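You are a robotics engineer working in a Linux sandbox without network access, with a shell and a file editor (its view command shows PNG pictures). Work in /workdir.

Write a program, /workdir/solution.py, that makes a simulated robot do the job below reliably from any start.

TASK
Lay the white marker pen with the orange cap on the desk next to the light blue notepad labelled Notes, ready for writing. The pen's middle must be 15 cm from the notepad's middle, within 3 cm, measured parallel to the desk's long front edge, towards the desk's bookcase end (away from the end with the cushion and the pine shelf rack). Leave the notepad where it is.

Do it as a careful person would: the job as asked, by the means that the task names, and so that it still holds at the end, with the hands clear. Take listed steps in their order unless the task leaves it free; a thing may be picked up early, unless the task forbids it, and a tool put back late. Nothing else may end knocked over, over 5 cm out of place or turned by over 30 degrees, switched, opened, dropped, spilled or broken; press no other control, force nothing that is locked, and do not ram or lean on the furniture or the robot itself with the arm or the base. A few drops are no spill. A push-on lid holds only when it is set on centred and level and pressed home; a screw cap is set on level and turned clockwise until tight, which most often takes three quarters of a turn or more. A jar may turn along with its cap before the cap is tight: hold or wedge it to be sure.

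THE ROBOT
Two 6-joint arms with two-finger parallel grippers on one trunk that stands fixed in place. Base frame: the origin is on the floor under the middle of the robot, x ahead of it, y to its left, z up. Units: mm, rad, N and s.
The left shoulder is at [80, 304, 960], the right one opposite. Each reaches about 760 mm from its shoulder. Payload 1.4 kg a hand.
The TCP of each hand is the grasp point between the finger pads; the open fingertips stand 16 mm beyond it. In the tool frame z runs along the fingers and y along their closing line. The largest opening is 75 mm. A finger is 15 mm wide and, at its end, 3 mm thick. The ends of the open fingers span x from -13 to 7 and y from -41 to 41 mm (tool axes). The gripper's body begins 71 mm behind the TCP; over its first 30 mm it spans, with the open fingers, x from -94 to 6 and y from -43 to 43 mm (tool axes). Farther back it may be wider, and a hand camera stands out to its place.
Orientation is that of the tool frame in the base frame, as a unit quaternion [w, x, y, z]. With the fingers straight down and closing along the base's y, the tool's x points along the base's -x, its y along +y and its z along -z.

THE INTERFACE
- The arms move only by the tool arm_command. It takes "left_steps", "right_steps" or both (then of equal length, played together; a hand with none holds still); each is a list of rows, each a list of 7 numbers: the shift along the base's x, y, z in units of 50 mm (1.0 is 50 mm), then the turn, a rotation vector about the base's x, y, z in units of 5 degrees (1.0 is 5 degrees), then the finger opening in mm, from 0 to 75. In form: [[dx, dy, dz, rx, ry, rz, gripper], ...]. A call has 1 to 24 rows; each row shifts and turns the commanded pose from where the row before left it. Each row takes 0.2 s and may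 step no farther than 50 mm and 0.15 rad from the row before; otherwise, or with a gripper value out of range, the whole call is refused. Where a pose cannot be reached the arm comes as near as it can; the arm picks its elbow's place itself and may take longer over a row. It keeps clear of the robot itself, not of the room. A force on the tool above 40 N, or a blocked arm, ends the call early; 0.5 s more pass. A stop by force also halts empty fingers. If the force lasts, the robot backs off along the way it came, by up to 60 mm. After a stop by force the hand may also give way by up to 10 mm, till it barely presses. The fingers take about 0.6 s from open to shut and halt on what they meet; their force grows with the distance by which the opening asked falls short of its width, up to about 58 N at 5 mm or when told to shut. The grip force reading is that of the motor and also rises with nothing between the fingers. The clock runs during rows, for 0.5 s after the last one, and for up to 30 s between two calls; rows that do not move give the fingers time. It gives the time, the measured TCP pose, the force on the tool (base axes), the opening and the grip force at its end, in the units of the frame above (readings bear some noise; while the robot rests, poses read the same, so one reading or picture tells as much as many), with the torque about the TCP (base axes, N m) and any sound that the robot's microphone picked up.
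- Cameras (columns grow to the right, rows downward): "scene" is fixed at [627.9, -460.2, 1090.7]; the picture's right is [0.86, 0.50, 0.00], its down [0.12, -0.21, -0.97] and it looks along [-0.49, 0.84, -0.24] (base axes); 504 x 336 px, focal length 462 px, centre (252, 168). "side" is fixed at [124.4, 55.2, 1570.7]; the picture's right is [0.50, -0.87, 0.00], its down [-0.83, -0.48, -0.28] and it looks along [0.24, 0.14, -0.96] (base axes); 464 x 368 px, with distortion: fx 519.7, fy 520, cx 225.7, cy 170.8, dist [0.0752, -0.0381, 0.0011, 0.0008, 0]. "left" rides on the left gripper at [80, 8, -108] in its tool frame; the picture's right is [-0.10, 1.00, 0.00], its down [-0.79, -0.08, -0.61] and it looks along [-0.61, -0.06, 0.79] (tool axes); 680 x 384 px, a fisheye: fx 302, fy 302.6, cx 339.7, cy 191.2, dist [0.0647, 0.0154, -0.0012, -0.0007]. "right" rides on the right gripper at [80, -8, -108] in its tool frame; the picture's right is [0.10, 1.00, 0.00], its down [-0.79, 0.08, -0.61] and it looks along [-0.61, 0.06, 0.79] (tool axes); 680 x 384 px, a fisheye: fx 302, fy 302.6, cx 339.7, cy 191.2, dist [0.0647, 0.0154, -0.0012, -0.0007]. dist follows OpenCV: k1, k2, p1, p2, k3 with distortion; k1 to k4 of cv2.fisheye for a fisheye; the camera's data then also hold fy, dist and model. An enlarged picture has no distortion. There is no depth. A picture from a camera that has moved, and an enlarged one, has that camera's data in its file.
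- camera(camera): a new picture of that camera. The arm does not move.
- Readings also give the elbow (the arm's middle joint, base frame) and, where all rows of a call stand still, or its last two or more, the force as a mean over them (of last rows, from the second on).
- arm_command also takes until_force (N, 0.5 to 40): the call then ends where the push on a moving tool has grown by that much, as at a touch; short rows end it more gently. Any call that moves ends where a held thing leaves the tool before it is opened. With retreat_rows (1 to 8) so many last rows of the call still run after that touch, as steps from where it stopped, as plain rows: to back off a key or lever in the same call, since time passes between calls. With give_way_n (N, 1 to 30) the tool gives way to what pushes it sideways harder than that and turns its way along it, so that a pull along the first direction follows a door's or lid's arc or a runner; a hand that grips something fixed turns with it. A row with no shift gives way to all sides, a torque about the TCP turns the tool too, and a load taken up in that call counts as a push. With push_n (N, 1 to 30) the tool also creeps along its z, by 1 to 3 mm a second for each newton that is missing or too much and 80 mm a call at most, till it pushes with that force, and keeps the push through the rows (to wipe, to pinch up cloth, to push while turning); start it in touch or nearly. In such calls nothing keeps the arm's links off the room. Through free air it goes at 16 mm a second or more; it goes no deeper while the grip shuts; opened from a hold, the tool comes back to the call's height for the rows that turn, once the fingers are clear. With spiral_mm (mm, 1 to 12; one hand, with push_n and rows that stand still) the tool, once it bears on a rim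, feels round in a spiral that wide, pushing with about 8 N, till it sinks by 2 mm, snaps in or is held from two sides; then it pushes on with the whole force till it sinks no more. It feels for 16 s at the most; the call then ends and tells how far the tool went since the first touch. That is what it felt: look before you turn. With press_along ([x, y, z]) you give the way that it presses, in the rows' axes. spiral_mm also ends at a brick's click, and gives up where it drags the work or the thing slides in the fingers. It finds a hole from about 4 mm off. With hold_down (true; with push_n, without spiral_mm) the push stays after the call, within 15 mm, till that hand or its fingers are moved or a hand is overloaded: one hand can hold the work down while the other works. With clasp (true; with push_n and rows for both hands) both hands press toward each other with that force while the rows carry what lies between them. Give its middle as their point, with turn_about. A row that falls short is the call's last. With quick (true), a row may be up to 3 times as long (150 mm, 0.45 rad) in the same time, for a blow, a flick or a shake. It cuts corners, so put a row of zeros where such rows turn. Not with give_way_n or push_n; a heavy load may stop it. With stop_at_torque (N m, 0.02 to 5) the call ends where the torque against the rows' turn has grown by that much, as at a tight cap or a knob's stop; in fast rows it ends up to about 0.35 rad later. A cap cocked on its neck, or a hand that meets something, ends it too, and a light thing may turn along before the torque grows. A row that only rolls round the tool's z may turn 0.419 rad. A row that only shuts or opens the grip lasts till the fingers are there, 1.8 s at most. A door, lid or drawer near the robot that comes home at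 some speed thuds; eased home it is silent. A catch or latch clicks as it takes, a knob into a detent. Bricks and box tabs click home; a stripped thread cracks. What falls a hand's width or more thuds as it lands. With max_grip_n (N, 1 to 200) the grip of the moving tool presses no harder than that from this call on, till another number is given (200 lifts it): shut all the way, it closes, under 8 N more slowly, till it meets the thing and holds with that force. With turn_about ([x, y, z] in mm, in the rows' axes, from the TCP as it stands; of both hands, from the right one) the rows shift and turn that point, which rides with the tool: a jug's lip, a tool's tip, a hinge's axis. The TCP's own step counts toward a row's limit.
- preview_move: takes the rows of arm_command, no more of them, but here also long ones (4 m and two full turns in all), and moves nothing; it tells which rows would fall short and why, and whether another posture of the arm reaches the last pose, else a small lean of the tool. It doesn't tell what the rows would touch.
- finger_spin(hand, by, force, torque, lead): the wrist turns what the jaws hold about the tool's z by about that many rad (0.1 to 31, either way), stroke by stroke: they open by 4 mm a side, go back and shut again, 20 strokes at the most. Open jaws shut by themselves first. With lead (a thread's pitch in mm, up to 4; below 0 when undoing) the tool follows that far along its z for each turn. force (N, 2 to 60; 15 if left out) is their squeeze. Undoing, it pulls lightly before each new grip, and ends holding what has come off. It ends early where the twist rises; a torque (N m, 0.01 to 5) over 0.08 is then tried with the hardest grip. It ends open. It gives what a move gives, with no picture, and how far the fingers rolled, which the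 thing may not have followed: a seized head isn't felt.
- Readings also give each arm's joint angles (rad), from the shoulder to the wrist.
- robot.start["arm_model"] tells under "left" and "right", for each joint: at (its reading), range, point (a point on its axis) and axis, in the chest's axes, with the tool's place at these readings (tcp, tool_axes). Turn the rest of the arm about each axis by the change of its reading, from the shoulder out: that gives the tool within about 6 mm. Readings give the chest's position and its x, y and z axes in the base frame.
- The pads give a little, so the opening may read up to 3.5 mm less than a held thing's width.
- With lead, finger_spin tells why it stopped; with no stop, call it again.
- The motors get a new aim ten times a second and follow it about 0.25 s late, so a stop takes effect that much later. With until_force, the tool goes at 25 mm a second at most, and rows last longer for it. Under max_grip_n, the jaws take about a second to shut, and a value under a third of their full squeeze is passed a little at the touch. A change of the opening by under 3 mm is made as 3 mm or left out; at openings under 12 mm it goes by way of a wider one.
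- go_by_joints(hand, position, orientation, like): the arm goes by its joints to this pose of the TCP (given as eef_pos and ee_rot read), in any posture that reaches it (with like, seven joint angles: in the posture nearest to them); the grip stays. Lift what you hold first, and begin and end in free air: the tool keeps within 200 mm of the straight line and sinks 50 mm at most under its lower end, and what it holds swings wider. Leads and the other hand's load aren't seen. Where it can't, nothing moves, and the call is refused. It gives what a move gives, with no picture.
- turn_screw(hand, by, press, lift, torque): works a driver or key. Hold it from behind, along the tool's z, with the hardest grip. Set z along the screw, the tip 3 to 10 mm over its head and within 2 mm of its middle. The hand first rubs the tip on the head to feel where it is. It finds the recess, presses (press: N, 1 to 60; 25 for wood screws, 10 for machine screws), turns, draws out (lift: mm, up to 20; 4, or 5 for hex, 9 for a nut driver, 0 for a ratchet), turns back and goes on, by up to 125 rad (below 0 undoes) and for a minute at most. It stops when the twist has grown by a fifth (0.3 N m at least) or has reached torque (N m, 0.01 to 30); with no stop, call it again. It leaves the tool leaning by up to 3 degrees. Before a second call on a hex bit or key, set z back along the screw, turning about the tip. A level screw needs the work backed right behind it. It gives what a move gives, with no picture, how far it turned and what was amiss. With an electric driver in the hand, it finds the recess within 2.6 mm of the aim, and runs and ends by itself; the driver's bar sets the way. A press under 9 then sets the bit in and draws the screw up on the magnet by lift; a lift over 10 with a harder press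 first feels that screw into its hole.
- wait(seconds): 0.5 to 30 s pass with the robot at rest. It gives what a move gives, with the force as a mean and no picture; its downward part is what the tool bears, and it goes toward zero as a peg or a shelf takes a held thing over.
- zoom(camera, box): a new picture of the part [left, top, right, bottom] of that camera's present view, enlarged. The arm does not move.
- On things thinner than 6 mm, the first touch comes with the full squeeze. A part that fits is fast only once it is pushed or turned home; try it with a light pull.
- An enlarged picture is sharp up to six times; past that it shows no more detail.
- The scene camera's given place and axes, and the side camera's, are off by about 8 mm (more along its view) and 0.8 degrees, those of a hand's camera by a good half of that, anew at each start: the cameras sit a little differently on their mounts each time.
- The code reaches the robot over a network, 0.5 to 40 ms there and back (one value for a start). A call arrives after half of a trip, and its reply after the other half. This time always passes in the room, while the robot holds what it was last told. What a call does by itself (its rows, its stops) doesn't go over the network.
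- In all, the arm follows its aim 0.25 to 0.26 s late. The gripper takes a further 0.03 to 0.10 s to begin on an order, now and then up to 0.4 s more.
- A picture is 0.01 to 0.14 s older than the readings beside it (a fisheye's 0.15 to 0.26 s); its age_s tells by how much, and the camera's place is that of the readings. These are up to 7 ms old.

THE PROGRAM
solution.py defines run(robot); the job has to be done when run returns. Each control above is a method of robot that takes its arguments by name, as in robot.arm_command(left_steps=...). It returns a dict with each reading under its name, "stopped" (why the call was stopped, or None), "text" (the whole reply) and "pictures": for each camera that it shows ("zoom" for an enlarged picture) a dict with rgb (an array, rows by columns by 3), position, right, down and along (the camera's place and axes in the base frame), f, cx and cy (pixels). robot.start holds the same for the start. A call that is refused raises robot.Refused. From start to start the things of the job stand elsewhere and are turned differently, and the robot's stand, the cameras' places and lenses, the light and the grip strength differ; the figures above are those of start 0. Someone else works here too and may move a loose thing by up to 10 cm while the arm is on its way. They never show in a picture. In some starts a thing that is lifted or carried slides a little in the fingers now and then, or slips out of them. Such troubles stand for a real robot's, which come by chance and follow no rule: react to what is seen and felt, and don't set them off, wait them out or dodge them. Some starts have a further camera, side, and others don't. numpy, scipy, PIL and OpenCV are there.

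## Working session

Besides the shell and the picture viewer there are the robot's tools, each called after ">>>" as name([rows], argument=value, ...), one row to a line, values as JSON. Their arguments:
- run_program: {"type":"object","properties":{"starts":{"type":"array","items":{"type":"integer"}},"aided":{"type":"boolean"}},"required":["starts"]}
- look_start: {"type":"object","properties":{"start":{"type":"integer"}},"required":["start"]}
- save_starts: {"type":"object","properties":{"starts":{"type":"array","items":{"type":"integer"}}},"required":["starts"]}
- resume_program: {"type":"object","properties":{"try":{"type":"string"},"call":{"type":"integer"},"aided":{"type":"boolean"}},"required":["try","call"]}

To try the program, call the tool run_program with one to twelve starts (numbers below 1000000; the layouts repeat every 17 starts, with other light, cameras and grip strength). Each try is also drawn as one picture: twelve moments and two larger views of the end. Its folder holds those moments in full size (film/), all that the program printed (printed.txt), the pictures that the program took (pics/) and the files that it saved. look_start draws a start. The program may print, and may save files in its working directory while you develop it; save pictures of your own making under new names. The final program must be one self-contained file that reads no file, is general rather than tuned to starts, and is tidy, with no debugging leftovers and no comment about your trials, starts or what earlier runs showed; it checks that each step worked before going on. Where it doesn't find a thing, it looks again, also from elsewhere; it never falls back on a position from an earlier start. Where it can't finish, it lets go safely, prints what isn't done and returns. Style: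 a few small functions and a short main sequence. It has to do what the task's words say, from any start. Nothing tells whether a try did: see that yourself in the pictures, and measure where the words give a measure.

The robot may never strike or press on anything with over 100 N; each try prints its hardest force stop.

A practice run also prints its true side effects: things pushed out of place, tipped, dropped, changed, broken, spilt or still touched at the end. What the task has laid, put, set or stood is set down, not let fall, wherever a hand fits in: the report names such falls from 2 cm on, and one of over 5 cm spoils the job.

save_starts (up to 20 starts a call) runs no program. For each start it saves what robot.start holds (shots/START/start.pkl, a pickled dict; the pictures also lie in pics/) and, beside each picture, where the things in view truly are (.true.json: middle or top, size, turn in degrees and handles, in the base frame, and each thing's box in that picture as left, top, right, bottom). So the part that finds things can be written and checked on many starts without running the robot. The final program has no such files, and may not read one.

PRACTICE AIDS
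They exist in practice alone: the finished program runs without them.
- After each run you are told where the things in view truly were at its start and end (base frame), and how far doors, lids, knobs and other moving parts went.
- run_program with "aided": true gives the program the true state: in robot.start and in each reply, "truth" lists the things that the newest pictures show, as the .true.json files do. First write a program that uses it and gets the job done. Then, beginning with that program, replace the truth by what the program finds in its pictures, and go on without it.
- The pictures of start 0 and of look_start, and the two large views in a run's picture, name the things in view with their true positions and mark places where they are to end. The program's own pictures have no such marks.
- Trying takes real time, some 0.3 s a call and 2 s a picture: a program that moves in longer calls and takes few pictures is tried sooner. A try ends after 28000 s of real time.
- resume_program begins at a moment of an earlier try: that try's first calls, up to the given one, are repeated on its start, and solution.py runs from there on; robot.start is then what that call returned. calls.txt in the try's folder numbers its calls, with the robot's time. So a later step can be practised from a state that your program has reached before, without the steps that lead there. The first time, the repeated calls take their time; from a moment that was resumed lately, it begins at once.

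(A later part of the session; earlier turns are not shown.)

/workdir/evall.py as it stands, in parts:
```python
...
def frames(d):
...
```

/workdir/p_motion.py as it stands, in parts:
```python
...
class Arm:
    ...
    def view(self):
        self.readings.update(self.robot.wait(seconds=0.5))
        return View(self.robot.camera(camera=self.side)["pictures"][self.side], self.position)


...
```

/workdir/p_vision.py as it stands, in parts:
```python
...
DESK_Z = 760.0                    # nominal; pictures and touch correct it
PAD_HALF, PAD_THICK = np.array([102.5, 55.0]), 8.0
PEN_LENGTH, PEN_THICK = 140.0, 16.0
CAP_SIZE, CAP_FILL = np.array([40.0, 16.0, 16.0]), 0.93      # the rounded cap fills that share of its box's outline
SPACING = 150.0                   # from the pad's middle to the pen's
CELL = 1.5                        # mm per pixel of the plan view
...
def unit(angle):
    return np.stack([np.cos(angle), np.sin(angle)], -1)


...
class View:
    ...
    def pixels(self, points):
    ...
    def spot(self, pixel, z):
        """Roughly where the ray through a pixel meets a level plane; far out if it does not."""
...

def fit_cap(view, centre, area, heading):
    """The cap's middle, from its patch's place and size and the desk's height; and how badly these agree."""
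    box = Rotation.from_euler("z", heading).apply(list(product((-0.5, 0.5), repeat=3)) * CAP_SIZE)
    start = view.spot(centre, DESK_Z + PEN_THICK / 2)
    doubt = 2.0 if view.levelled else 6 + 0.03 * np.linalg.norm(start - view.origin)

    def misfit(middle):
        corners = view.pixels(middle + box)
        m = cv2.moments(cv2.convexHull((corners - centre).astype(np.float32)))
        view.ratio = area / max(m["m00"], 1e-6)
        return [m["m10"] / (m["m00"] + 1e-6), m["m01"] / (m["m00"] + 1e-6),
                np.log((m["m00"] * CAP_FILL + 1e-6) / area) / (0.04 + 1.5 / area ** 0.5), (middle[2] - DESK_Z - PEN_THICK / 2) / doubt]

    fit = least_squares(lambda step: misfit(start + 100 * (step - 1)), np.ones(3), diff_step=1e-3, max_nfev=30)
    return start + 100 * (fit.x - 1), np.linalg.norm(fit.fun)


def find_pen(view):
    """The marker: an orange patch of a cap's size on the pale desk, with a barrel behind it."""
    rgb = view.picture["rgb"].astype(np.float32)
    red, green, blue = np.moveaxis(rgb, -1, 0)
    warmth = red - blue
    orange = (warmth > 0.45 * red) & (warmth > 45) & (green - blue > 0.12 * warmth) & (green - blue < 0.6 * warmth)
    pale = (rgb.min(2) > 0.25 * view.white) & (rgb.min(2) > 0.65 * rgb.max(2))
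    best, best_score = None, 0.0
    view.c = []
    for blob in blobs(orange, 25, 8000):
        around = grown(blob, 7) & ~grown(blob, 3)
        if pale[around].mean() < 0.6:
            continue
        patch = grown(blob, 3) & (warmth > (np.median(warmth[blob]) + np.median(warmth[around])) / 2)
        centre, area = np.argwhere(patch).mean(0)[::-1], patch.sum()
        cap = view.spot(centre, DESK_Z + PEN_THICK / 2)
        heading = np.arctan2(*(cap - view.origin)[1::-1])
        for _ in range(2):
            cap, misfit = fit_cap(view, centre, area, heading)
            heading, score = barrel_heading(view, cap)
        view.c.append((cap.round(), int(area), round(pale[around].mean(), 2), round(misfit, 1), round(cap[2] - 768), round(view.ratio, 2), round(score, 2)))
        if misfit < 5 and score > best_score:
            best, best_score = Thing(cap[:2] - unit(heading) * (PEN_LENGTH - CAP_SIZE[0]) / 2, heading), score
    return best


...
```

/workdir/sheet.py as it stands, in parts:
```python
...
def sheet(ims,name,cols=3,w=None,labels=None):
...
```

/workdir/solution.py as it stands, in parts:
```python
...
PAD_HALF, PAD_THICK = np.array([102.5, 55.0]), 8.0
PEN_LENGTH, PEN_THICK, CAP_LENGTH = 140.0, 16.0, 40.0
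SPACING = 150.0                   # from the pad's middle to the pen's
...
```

```bash
cd /workdir && cat evall.py; echo ------; cat evalv.py; echo -----; cat calls.py; echo ----; cat sheet.py; ls runs runs/006_start1
```

```text
import pickle,glob,sys,numpy as np
from p_vision import *
np.set_printoptions(suppress=True,precision=0,linewidth=220,legacy='1.25')
def wrap(a,p=360): return (a+p/2)%p-p/2
def frames(d):
    st,log=pickle.load(open(d+'/log.pkl','rb'));rd=dict(st);T={}
    for _,_,_,r in log:
        for t in r.get('truth',[]): T.setdefault(t['name'],t)
    for i,(tag,n,k,r) in enumerate(log):
        for t in r.get('truth',[]): T[t['name']]=t
        if n=='camera':
            c=k['camera'];yield i,tag,c,View(r['pictures'][c],np.array(rd[c+'_eef_pos']) if c in('left','right') else None),dict(T),dict(rd)
        elif n!='preview_move': rd.update(r)
if __name__=='__main__':
  for d in sys.argv[2:]:
    for i,tag,c,v,T,rd in frames(d):
        if not any(x in tag for x in sys.argv[1].split(',')) or 'jotter' not in T: continue
        yaw=T['white desk wing']['yaw']+90;Rm=unit(np.radians([yaw,yaw+90]))
        pt=np.array(T['jotter']['centre'][:2]);mt=np.array(T['marker']['centre'][:2])
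        pad,n=find_pad(v) if not any(x in tag for x in ('hover','low','bottom')) else (None,0);pen=find_pen(v);inw=find_inward(v,pad) if pad else None
        o=f'{d[5:]:12}{i:3} {tag[-8:]:8} {c[0]}'
        o+=f' pad{n} {Rm@(pad.middle-pt)} {wrap(np.degrees(pad.heading)-yaw,180):.1f} e{np.r_[np.degrees(v.err[:2]),v.err[2]]}' if pad else ' nopad'
        if inw is not None: o+=f' | edge {np.degrees(inw)-yaw:.1f} n{len(v.e)}'
        if pen: o+=f" | pen {Rm@(pen.middle-mt)} {wrap(np.degrees(pen.heading)-T['marker']['yaw']-90):.0f}"
        o+=' '+' '.join(' '.join(f'{y:.4g}' for y in x[1:]).join('()') for x in v.c)
        if pen and inw is not None: o+=f" REL {unit(np.array([inw,inw+np.pi/2]))@(pen.middle-pad.middle)-Rm@(mt-pt)}"
        print(o)
------
import pickle,json,glob,time,numpy as np
from p_vision import *
np.set_printoptions(suppress=True,precision=1,linewidth=220,legacy='1.25')
def wrap(a,p=360): return (a+p/2)%p-p/2
PADS={0:(561,-26),7:(715,-190)}
for s in range(17):
    d=pickle.load(open(f'shots/{s}/start.pkl','rb'));T={}
    for f in glob.glob(f'shots/{s}/pics/*.true.json'):
        for t in json.load(open(f))['things']: T[t['name']]=t
    pt=np.array(T['jotter']['centre'][:2] if 'jotter' in T else PADS.get(s,(0,0)));yaw=T['marker']['yaw']+90
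    for c,p in d['pictures'].items():
        t0=time.process_time()
        v=View(p,np.array(d[c+'_eef_pos']) if c in('left','right') else None)
        pad,n=find_pad(v);pen=find_pen(v);inw=find_inward(v,pad) if pad else None
        o=f'{s:2} {c:5}'
        o+=f' pad{n} {pad.middle-pt} {wrap(np.degrees(pad.heading)-yaw,180):.1f} e{np.r_[np.degrees(v.err[:2]),v.err[2]]}' if pad else ' nopad'
        if inw is not None: o+=f' | edge {np.degrees(inw)-yaw:.1f} n{len(v.e)}'
        if pen: o+=f" | pen {pen.middle-T['marker']['centre'][:2]} {wrap(np.degrees(pen.heading)-yaw):.0f} {[x[1:] for x in v.c]}"
        print(o)
-----
import pickle,sys,numpy as np
np.set_printoptions(suppress=True,precision=1,legacy='1.25')
st,log=pickle.load(open(sys.argv[1]+'/log.pkl','rb'))
a,b=(int(x) for x in sys.argv[2:4]) if len(sys.argv)>3 else (0,999)
for i,(tag,name,k,r) in enumerate(log):
    if not a<=i<=b or name!='arm_command': continue
    h='left' if 'left_steps' in k else 'right';rows=np.array(k[h+'_steps'])
    t=[l[:110] for l in r['text'].split('\n') if not l.startswith(('left_','right_','chest','clock')) and 'allow a turn' not in l]
    print(i,tag[-28:],h[0],len(rows),rows[:,:3].sum(0)*50,{x:y for x,y in k.items() if 'steps' not in x},'t',r['clock'],'->',r[h+'_eef_pos'],'F',r[h+'_wrist_force'],'g',r[h+'_finger_gap'],t)
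----
import sys,cv2,numpy as np,os
def sheet(ims,name,cols=3,w=None,labels=None):
    w=w or ims[0].shape[1];h=max(int(i.shape[0]*w/i.shape[1]) for i in ims)
    out=[]
    for k,i in enumerate(ims):
        i=cv2.resize(i,(w,int(i.shape[0]*w/i.shape[1])),interpolation=cv2.INTER_AREA if w<i.shape[1] else cv2.INTER_CUBIC)
        c=np.zeros((h,w,3),np.uint8);c[:i.shape[0]]=i
        if labels: cv2.putText(c,str(labels[k]),(4,16),0,0.5,(0,255,255),2)
        out.append(c)
    while len(out)%cols: out.append(np.zeros((h,w,3),np.uint8))
    cv2.imwrite(name,np.vstack([np.hstack(out[i:i+cols]) for i in range(0,len(out),cols)]))
if __name__=='__main__':
    fs=sys.argv[4:]
    sheet([cv2.imread(f) for f in fs],sys.argv[1],int(sys.argv[2]),int(sys.argv[3]),[f.split('/')[1][:14]+' '+os.path.basename(f)[:-4] for f in fs])
runs:
002_start7
003_start0
004_start5
004_start7
005_start7
006_start1
006_start10
006_start3
006_start4
006_start7
006_start8

runs/006_start1:
calls.txt
film
film.png
log.pkl
out.txt
pics
printed.txt
solution.py
```

```bash
cd /workdir && python evall.py overview,hover,low,bottom runs/006_start{1,3,4,7,10} 2>&1 | cut -c1-260; ls runs/006_start1/pics; ls view | head -50
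```

```text
006_start1    8 overview r pad4 [10.  5.] 1.4 e[-0.  0.  1.] | edge 1.7 n823 | pen [10.  4.] 2 (214 1 2.6 0 0.65 1.26) (313 0.8 10.6 2 3.39 1.1) REL [ 3. -1.]
006_start1   11 hover    r nopad | pen [32.  6.] 0 (585 1 1.6 -18 0.85 2.45)
006_start1   15 low      r nopad | pen [68.  9.] 2 (373 1 1.7 -21 0.84 2.19) (162 0.89 1.1 44 0.95 0.28)
006_start1   19 overview r pad4 [9. 1.] 1.2 e[-0. -0.  0.] | edge 1.6 n702 | pen [ 374. -748.] -26 (154 1 2.8 0 0.6 1.34) (163 0.73 8 1 3.2 1.21) (162 0.94 3.8 1 1.68 1.42) REL [ 347. -761.]
006_start1   22 hover    r nopad | pen [42.  5.] 2 (566 1 1.3 -16 0.86 2.6) (290 0.74 2.5 95 0.96 0.27)
006_start1   25 low      r nopad | pen [55.  6.] 2 (633 1 1.2 -15 0.88 2.57)
006_start1   33 bottom   r nopad | pen [91. 10.] 0 (480 0.99 1.5 -17 0.88 2.2)
006_start1   51 overview r pad4 [9. 2.] 1.1 e[-0. -0.  0.] | edge 1.6 n673 | pen [ 9. -0.] 2 (212 1 2.7 -1 0.63 1.33) (227 0.76 7.5 1 2.61 0.77) REL [ 3. -2.]
006_start3    8 overview r pad4 [  5. -16.] -4.1 e[ 2. -1. -5.] | edge -4.0 n442 | pen [ 32. -17.] -3 (110 1 2.4 0 0.6 0.97) REL [14.  5.]
006_start3   11 hover    r nopad | pen [55.  0.] -4 (392 1 1.5 -19 0.84 2.12) (153 0.62 1.9 57 1 1.53)
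006_start3   14 low      r nopad | pen [87.  1.] -3 (350 1 1.2 -15 0.88 1.66)
006_start3   21 bottom   r nopad | pen [113.  -1.] 0 (276 0.96 0.5 -7 0.91 0.97)
006_start3   42 overview r pad4 [  5. -17.] -4.4 e[ 2. -1. -5.] | edge -4.0 n421 | pen [ 30. -16.] -2 (139 1 2.8 -1 0.59 1.3) REL [15.  4.]
006_start4    8 overview r pad2 [18.  2.] 2.2 e[ 0.  1. -1.] | edge 4.3 n654 | pen [-130. -538.] -38 (459 0.61 4.6 185 0.98 2.74) (161 1 1.8 -30 0.76 0.88) REL [-148. -534.]
006_start4   11 hover    r nopad | pen [50.  9.] 3 (548 1 0.9 -11 0.88 1.97) (95 0.91 0 1 0.93 0.84)
006_start4   14 low      r nopad | pen [66. 12.] 2 (569 1 0.7 -8 0.91 1.39) (151 0.6 2 74 0.94 0.57)
006_start4   20 bottom   r nopad | pen [88. 12.] 4 (462 1 0.3 -4 0.92 0.93)
006_start4   40 overview r pad3 [6. 5.] 2.3 e[ 1.  2. -0.] | edge 3.0 n671 | pen [11.  6.] 4 (153 1 3.3 -1 0.55 0.94) REL [13.  1.]
006_start7    8 overview r pad4 [-1. -5.] -1.8 e[ 2. -3.  1.] | edge -1.8 n853 | pen [20. -7.] 0 (436 0.66 14.2 4 4.33 0.54) (104 1 2.2 0 0.61 0.83) REL [16.  2.]
006_start7   11 hover    r nopad | pen [39.  2.] -3 (411 1 3 -34 0.76 1.68)
006_start7   14 low      r nopad | pen [77.  1.] -2 (339 0.9 2.9 -32 0.8 1.42)
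006_start7   25 bottom   r nopad | pen [171.   8.] -8 (221 0.63 2.7 -27 0.83 0.48)
006_start7   47 overview r pad4 [-4. -6.] -2.0 e[ 2. -3.  1.] | edge -2.1 n857 | pen [10. -5.] -2 (488 0.63 14.9 4 4.42 0.46) (182 1 2.7 -1 0.62 1.16) REL [8. 2.]
006_start10   8 overview r pad4 [ 8. 18.] 3.9 e[-1.  3.  3.] | edge 4.2 n578 | pen [-13.   9.] 8 (353 1 2.3 0 0.71 1.18) (451 0.79 3.2 1 1.33 0.86) (221 0.65 4.8 1 1.81 0.46) REL [1. 0.]
006_start10  11 hover    r nopad | pen [20. 27.] 4 (702 1 1 -11 0.88 1.68) (198 0.79 8.8 -76 0.33 1.6) (141 0.8 8 -76 0.32 1.64) (76 0.73 0 -1 0.93 1.23)
006_start10  16 low      r nopad 
006_start10  20 overview r pad4 [ 8. 15.] 3.8 e[-2.  2.  2.] | edge 4.0 n568 | pen [-171.   94.] 98 (315 1 2.2 0 0.71 1.23) (275 0.95 0.6 0 0.86 1.4) (392 0.61 12.5 3 3.87 0.31) REL [-148.   96.]
006_start10  23 hover    r nopad | pen [36. 29.] 3 (649 1 0.8 -10 0.89 1.68) (114 0.68 1.3 43 1 0.66)
006_start10  28 low      r nopad | pen [52. 27.] 3 (723 1 0.5 -6 0.92 1.47)
006_start10  33 bottom   r nopad | pen [62. 25.] 6 (627 1 0.2 -2 0.93 0.94)
006_start10  51 overview r pad4 [ 9. 15.] 3.7 e[-2.  2.  4.] | edge 3.9 n568 | pen [ 3. 13.] 8 (260 0.97 2.3 0 0.69 1.77) (288 0.92 0.2 0 0.9 1.26) (232 0.64 7.7 1 2.67 0.29) REL [ 4. -2.]
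000_left.json
000_left.png
000_right.json
000_right.png
000_scene.json
000_scene.png
000_side.json
000_side.png
004_left.json
004_left.png
007_right.json
007_right.png
010_right.json
010_right.png
014_right.json
014_right.png
018_right.json
018_right.png
023_right.json
023_right.png
026_right.json
026_right.png
030_right.json
030_right.png
039_right.json
039_right.png
046_right.json
046_right.png
060_right.json
060_right.png
a.png
m0.png
m1.png
m2.png
m3.png
```

```bash
cd /workdir && python sheet.py view/a.png 3 660 runs/006_start1/pics/0{10,14,18,23,30,39}_right.png runs/006_start7/pics/0*_right.png | head; ls runs/006_start7/pics/*.png
```

```text
runs/006_start7/pics/000_left.png
runs/006_start7/pics/000_right.png
runs/006_start7/pics/000_scene.png
runs/006_start7/pics/000_side.png
runs/006_start7/pics/004_left.png
runs/006_start7/pics/007_right.png
runs/006_start7/pics/010_right.png
runs/006_start7/pics/014_right.png
runs/006_start7/pics/017_right.png
runs/006_start7/pics/030_right.png
runs/006_start7/pics/039_right.png
runs/006_start7/pics/056_right.png
```

View /workdir/view/a.png

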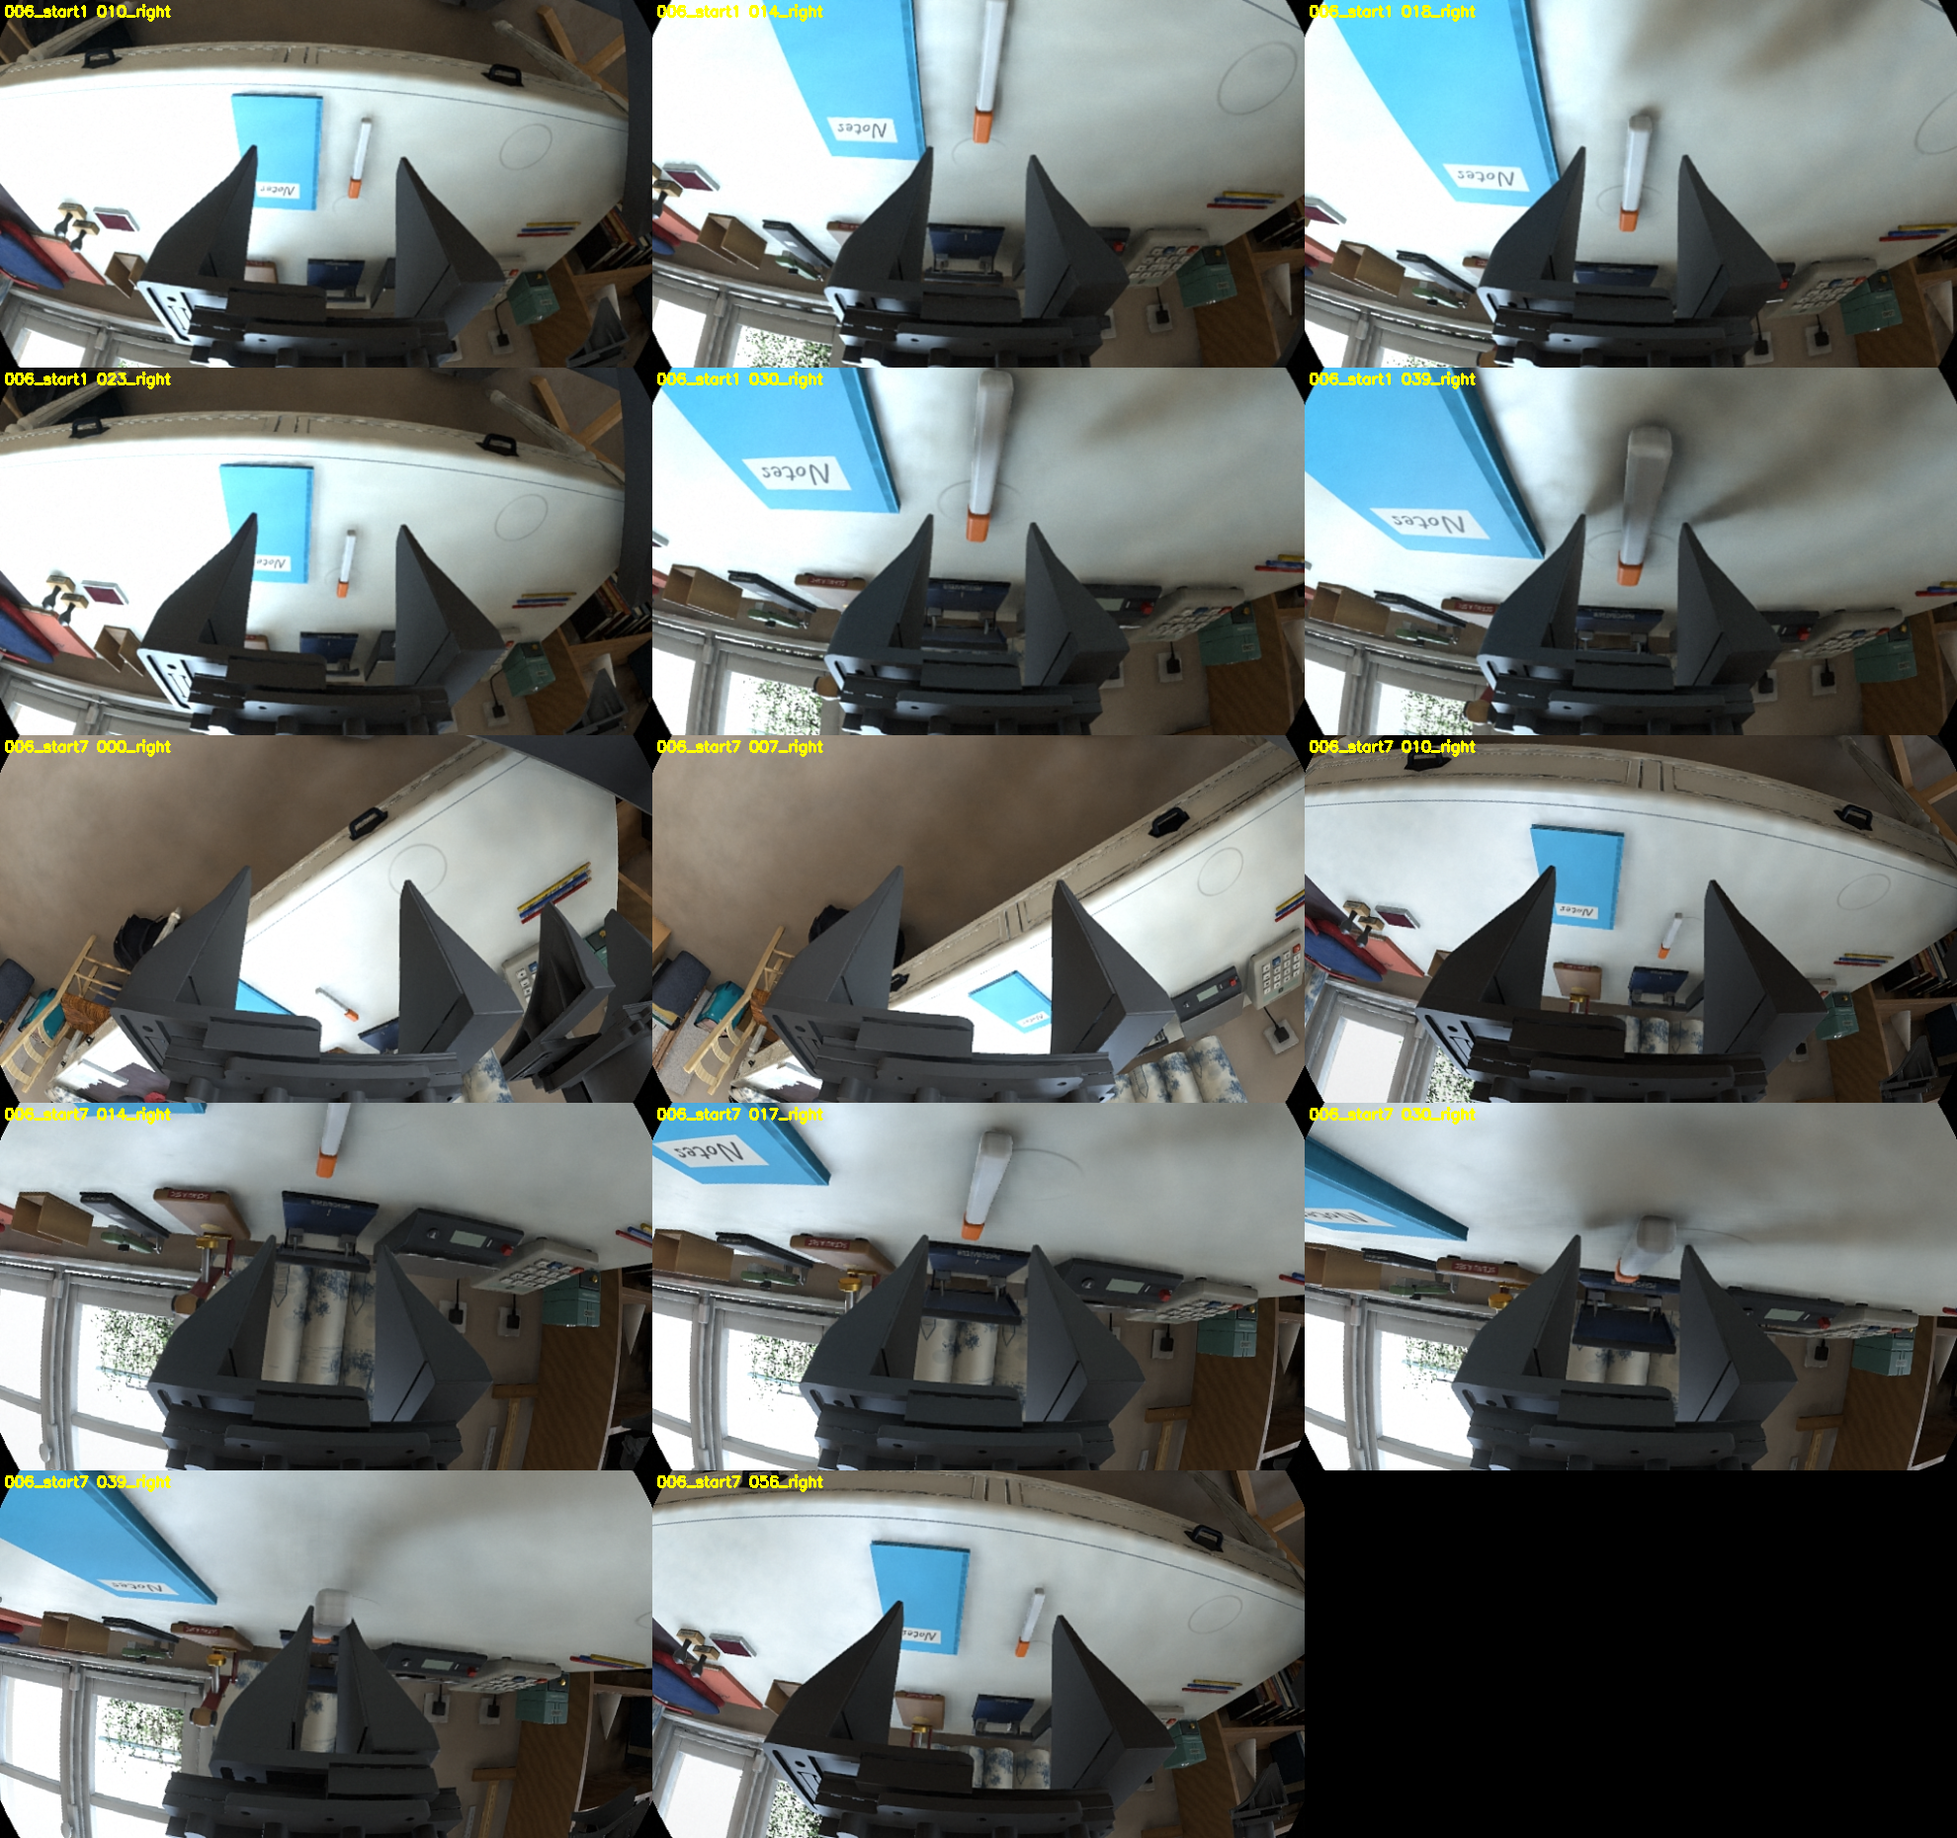

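```bash
cd /workdir && cat > /tmp/crop.py <<'E'
import sys;sys.path.insert(0,'/workdir')
from evall import *
from sheet import sheet
ims=[];lab=[]
for d in ['runs/006_start1','runs/006_start3','runs/006_start7','runs/006_start10','runs/006_start4']:
    for i,tag,c,v,T,rd in frames(d):
        if not any(x in tag for x in ('overview','hover','low','bottom')): continue
        m=np.array(T['marker']['centre']);h=np.radians(T['marker']['yaw']+90)
        p=v.pixels(m+np.r_[unit(h)*20,0]).astype(int)
        im=cv2.copyMakeBorder(v.picture['rgb'][...,::-1],80,80,80,80,cv2.BORDER_CONSTANT)
        ims.append(np.ascontiguousarray(im[p[1]+80-70:p[1]+80+70,p[0]+80-40:p[0]+80+40]));lab.append(f'{d[14:]} {tag}')
sheet(ims,'view/a.png',10,200,lab)
E
python /tmp/crop.py
```

```text
(no output)
```

View /workdir/view/a.png

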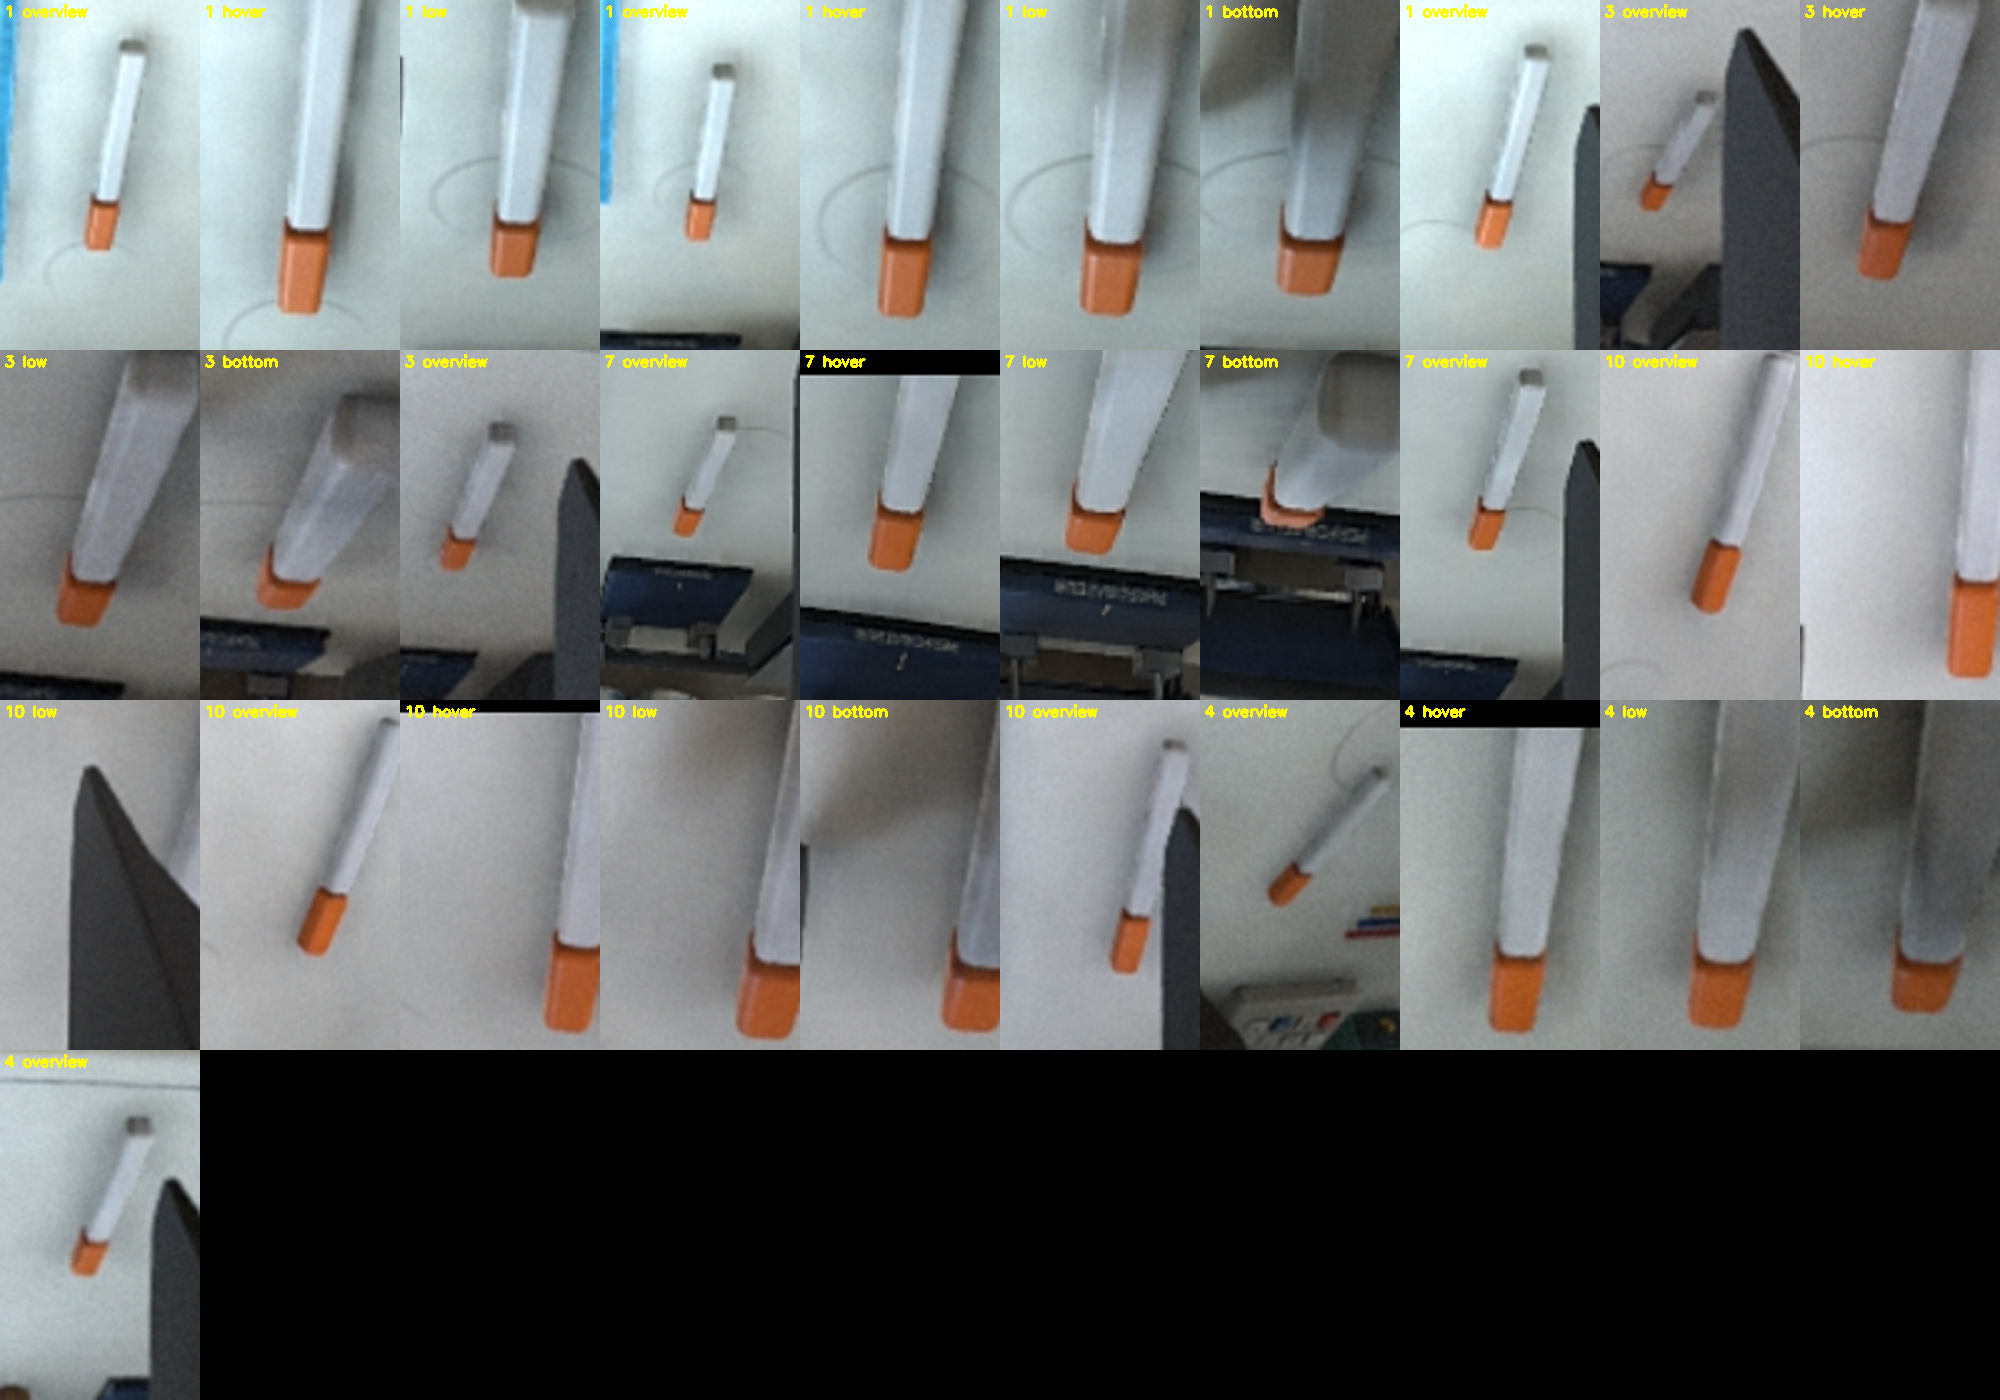

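```bash
cd /workdir && python sheet.py view/a.png 3 660 $(ls runs/006_start10/pics/0*_right.png | tail -n +3); cat runs/006_start10/out.txt; cat runs/006_start10/printed.txt | tail -20
```

```text
park left [299.3 331.4 974.9] gap 75.0 pen [410.0, 66.0, 768.0] -90.0 0
park right [ 302.2 -330.2  977.7] gap 75.0 pen [410.0, 66.0, 768.0] -90.0 0
overview [ 302.5 -186.9 1094.7] [ 0.6  0.1 -0.8]
pen Thing(middle=array([410.,  66.]), heading=0.0) goal [522. -88.] off [-112.  154.]
plan right [ 0. 10.] 0 [522. -88.] 0.1
hover right [395.4  65.3 881.3] gap 49.8 pen [410.0, 66.0, 768.0] -90.0 0
low right [408.3  63.6 812.9] gap 49.8 pen [449.0, 116.0, 768.0] -90.0 0
overview [ 306.3 -183.3 1090.3] [ 0.6  0.1 -0.8]
pen Thing(middle=array([449., 116.]), heading=0.0) goal [522. -88.] off [-73. 204.]
plan right [ 0. 30.] 0 [522. -88.] 0.5
hover right [430.4 118.2 881.5] gap 50.8 pen [449.0, 116.0, 768.0] -90.0 0
low right [444.6 115.5 810.5] gap 50.8 pen [449.0, 116.0, 768.0] -90.0 0
felt None 14.13974596215553
bottom right [446.8 118.4 789.7] gap 51.0 pen [449.0, 116.0, 768.0] -90.0 0
carried right [513.7 -89.1 813.3] gap 13.2 pen [511.0, -96.0, 795.0] -93.0 2
felt None 10.339745962155575
overview [ 305.1 -184.2 1092.8] [ 0.6  0.1 -0.8]
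pen Thing(middle=array([519., -92.]), heading=-0.05235987755982989) goal [522. -88.] off [-3. -4.]
```

View /workdir/view/a.png

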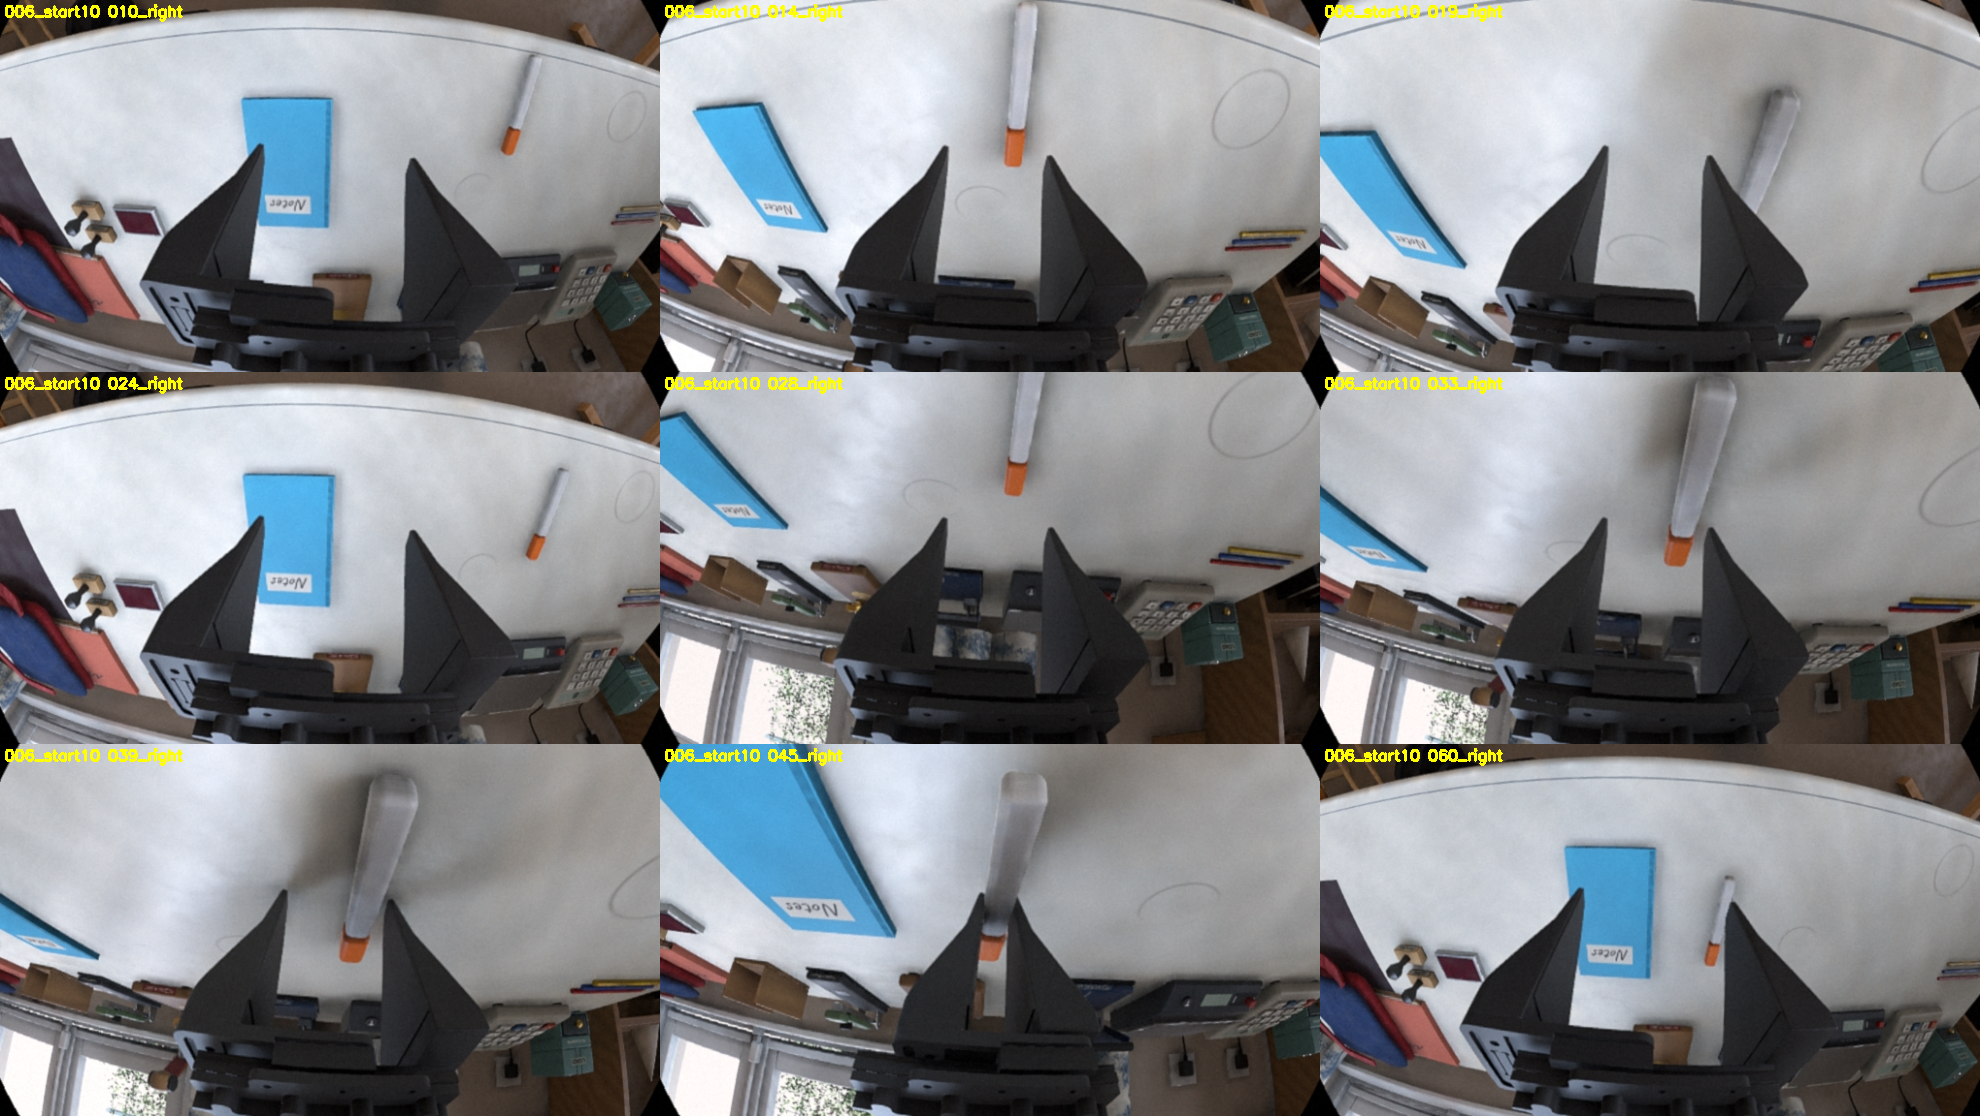

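```bash
cd /workdir && python - <<'E'
s=open('p_vision.py').read()
s=s.replace('''PEN_LENGTH, PEN_THICK = 140.0, 16.0
CAP_SIZE, CAP_FILL = np.array([40.0, 16.0, 16.0]), 0.93      # the rounded cap fills that share of its box's outline
''','''PEN_LENGTH, PEN_THICK, CAP_LENGTH, BARREL_THICK = 140.0, 16.0, 40.0, 14.0
''')
a=s.index('def fit_cap');b=s.index('def find_pen')
s=s[:a]+'''def cap_patch(view, cap, heading):
    """The pixel count and centre of what the barrel leaves in sight of a cap at this place."""
    def outline(start, end, thick):
        section = [(y * a, z * b) for y, z in ((0.5, 0.3), (0.3, 0.5)) for a, b in product((-thick, thick), repeat=2)]
        corners = Rotation.from_euler("z", heading).apply([(x, y, z) for x in (start, end) for y, z in section])
        return cv2.convexHull((view.pixels(cap + corners) - origin).astype(np.float32))

    def moments(polygon):
        return np.array([cv2.moments(polygon)[k] for k in ("m00", "m10", "m01")])

    origin, whole = view.pixels(cap), None
    whole = outline(-CAP_LENGTH / 2, CAP_LENGTH / 2, PEN_THICK)
    seen = moments(whole)
    if (cap - view.origin)[:2] @ unit(heading) > CAP_LENGTH / 2:
        overlap, covered = cv2.intersectConvexConvex(whole, outline(-CAP_LENGTH, -CAP_LENGTH / 2, BARREL_THICK))
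        seen -= moments(covered) if overlap > 0 else 0
    area = max(seen[0], 1e-3)
    return area, origin + seen[1:] / area


def fit_cap(view, area, centre, heading):
    """The cap's middle, from its patch's place and size and the desk's height; and how badly these agree."""
    start = view.spot(centre, DESK_Z + PEN_THICK / 2)
    doubt = 2.0 if view.levelled else 6 + 0.03 * np.linalg.norm(start - view.origin)

    def misfit(cap):
        model_area, model_centre = cap_patch(view, cap, heading)
        view.ratio = area / model_area
        return [*(model_centre - centre), np.log(model_area / area) / (0.05 + 1.5 / area ** 0.5),
                (cap[2] - DESK_Z - PEN_THICK / 2) / doubt]

    fit = least_squares(lambda step: misfit(start + 100 * (step - 1)), np.ones(3), diff_step=1e-3, max_nfev=30)
    return start + 100 * (fit.x - 1), np.linalg.norm(fit.fun)


'''+s[b:]
s=s.replace('fit_cap(view, centre, area, heading)','fit_cap(view, area, centre, heading)').replace('CAP_SIZE[0]','CAP_LENGTH').replace('origin, whole = view.pixels(cap), None','origin = view.pixels(cap)')
s=s.replace("round(score, 2)))","round(score, 2), round(float(np.median(((green-blue)/np.maximum(warmth,1))[blob])),2), round(float(np.median((warmth/np.maximum(red,1))[blob])),2)))")
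open('p_vision.py','w').write(s)
E
python evall.py overview,hover,low,bottom runs/006_start{1,3,4,7,10} 2>&1 | cut -c1-260
```

```text
006_start1    8 overview r pad4 [10.  5.] 1.4 e[-0.  0.  1.] | edge 1.7 n823 | pen [4. 4.] 2 (214 1 0.9 0 0.88 1.22 0.34 0.59) (313 0.8 10.5 2 4.05 1.06 0.18 0.47) REL [-3. -1.]
006_start1   11 hover    r nopad | pen [11.  3.] 2 (585 1 0.3 -4 0.98 2.59 0.35 0.59)
006_start1   15 low      r nopad | pen [14.  6.] 2 (373 1 0.1 -1 0.99 2.34 0.35 0.63) (162 0.89 1.3 52 1.03 0.25 0.2 0.46)
006_start1   19 overview r pad4 [9. 1.] 1.2 e[-0. -0.  0.] | edge 1.6 n702 | pen [ 374. -748.] -26 (154 1 1 0 0.84 1.31 0.34 0.59) (163 0.73 4.7 1 2.19 1.12 0.18 0.48) (162 0.94 3.9 1 1.91 1.42 0.18 0.46) REL [ 347. -761.]
006_start1   22 hover    r nopad | pen [14.  3.] 2 (566 1 0.1 -1 1 2.6 0.35 0.62) (290 0.74 3.1 117 1.03 0.37 0.2 0.47)
006_start1   25 low      r nopad | pen [11.  4.] 2 (633 1 0.1 1 1.01 2.5 0.35 0.63)
006_start1   33 bottom   r nopad | pen [15.  4.] 2 (480 0.99 0 0 1 2.05 0.35 0.63)
006_start1   51 overview r pad4 [9. 2.] 1.1 e[-0. -0.  0.] | edge 1.6 n673 | pen [ 2. -1.] 2 (212 1 0.9 0 0.88 1.32 0.36 0.61) (227 0.76 7.5 1 3.02 0.72 0.18 0.47) REL [-3. -2.]
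006_start3    8 overview r pad4 [  5. -16.] -4.1 e[ 2. -1. -5.] | edge -4.0 n442 | pen [ 21. -17.] -3 (110 1 0.3 0 0.94 1.03 0.33 0.71) REL [3. 5.]
006_start3   11 hover    r nopad | pen [12.  0.] -4 (392 1 0 0 1 2.24 0.3 0.67) (153 0.62 1.9 57 1.09 1.54 0.58 0.6)
006_start3   14 low      r nopad | pen [15.  2.] -4 (350 1 0.3 4 1.01 2.02 0.32 0.73)
006_start3   21 bottom   r nopad | pen [-4.  1.] -3 (276 0.96 0.6 9 1.02 1.47 0.31 0.65)
006_start3   42 overview r pad4 [  5. -17.] -4.4 e[ 2. -1. -5.] | edge -4.0 n421 | pen [ 17. -15.] -4 (139 1 0.4 0 0.94 1.32 0.3 0.63) REL [1. 4.]
006_start4    8 overview r pad2 [18.  2.] 2.2 e[ 0.  1. -1.] | edge 4.3 n654 | pen [-116. -551.] -36 (459 0.61 4.5 181 1.06 2.9 0.18 0.5) (161 1 0.5 -9 0.94 0.97 0.35 0.72) REL [-135. -548.]
006_start4   11 hover    r nopad | pen [18.  8.] 2 (548 1 0.3 4 1.02 2.04 0.37 0.78) (95 0.91 0.1 3 1.02 0.86 0.18 0.63)
006_start4   14 low      r nopad | pen [12.  8.] 2 (569 1 0.6 7 1.02 1.63 0.35 0.75) (151 0.6 2 76 1.01 0.65 0.58 0.6)
006_start4   20 bottom   r nopad | pen [1. 6.] 3 (462 1 0.8 11 1.02 1.58 0.35 0.75)
006_start4   40 overview r pad3 [6. 5.] 2.3 e[ 1.  2. -0.] | edge 3.0 n671 | pen [-0.  5.] 4 (153 1 0.9 0 0.86 0.92 0.34 0.63) REL [2. 1.]
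006_start7    8 overview r pad4 [-1. -5.] -1.8 e[ 2. -3.  1.] | edge -1.8 n853 | pen [ 8. -7.] 0 (436 0.66 14.2 4 5.42 0.51 0.16 0.49) (104 1 0.2 0 0.96 0.84 0.36 0.67) REL [4. 2.]
006_start7   11 hover    r nopad | pen [-1.  2.] -3 (411 1 1.4 -16 0.91 1.6 0.35 0.72)
006_start7   14 low      r nopad | pen [7. 2.] -3 (339 0.9 1.4 -15 0.93 1.56 0.35 0.69)
006_start7   25 bottom   r nopad | pen [2. 0.] -2 (221 0.63 1.1 -12 0.97 0.86 0.3 0.58)
006_start7   47 overview r pad4 [-4. -6.] -2.0 e[ 2. -3.  1.] | edge -2.1 n857 | pen [ 1. -5.] -2 (488 0.63 14.8 4 5.51 0.38 0.17 0.49) (182 1 0.5 0 0.92 1.17 0.36 0.7) REL [-1.  2.]
006_start10   8 overview r pad4 [ 8. 18.] 3.9 e[-1.  3.  3.] | edge 4.2 n578 | pen [-16.  10.] 6 (353 1 0.6 0 0.92 1.18 0.33 0.73) (451 0.79 5.3 1 1.89 0.87 0.45 0.6) (221 0.65 9.2 1 3.97 0.28 0.14 0.5) REL [-1.  1.]
006_start10  11 hover    r nopad | pen [ 6. 24.] 4 (702 1 0.1 1 1 1.76 0.33 0.7) (198 0.79 8.6 -72 0.33 1.59 0.44 0.47) (141 0.8 6.4 -61 0.4 1.54 0.45 0.58) (76 0.73 0.2 5 1.02 1.29 0.15 0.62)
006_start10  16 low      r nopad 
006_start10  20 overview r pad4 [ 8. 15.] 3.8 e[-2.  2.  2.] | edge 4.0 n568 | pen [-170.   86.] 98 (315 1 0.4 0 0.95 1.25 0.34 0.74) (275 0.95 1.3 0 1.21 1.48 0.45 0.59) (392 0.61 14.2 3 5.83 0.33 0.14 0.5) REL [-148.   87.]
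006_start10  23 hover    r nopad | pen [ 8. 25.] 3 (649 1 0.5 6 1.03 1.74 0.32 0.72) (114 0.68 2.8 99 1.1 0.92 0.58 0.65)
006_start10  28 low      r nopad | pen [ 3. 20.] 3 (723 1 0.8 10 1.03 1.71 0.32 0.73)
006_start10  33 bottom   r nopad | pen [ 3. 20.] 3 (627 1 0.9 11 1.02 1.55 0.32 0.72)
006_start10  51 overview r pad4 [ 9. 15.] 3.7 e[-2.  2.  4.] | edge 3.9 n568 | pen [-2. 12.] 8 (260 0.97 0.9 0 0.89 1.78 0.32 0.67) (288 0.92 1.8 0 1.28 1.36 0.44 0.61) (232 0.64 9.5 2 4.06 0.24 0.14 0.5) REL [-1. -2.]
```

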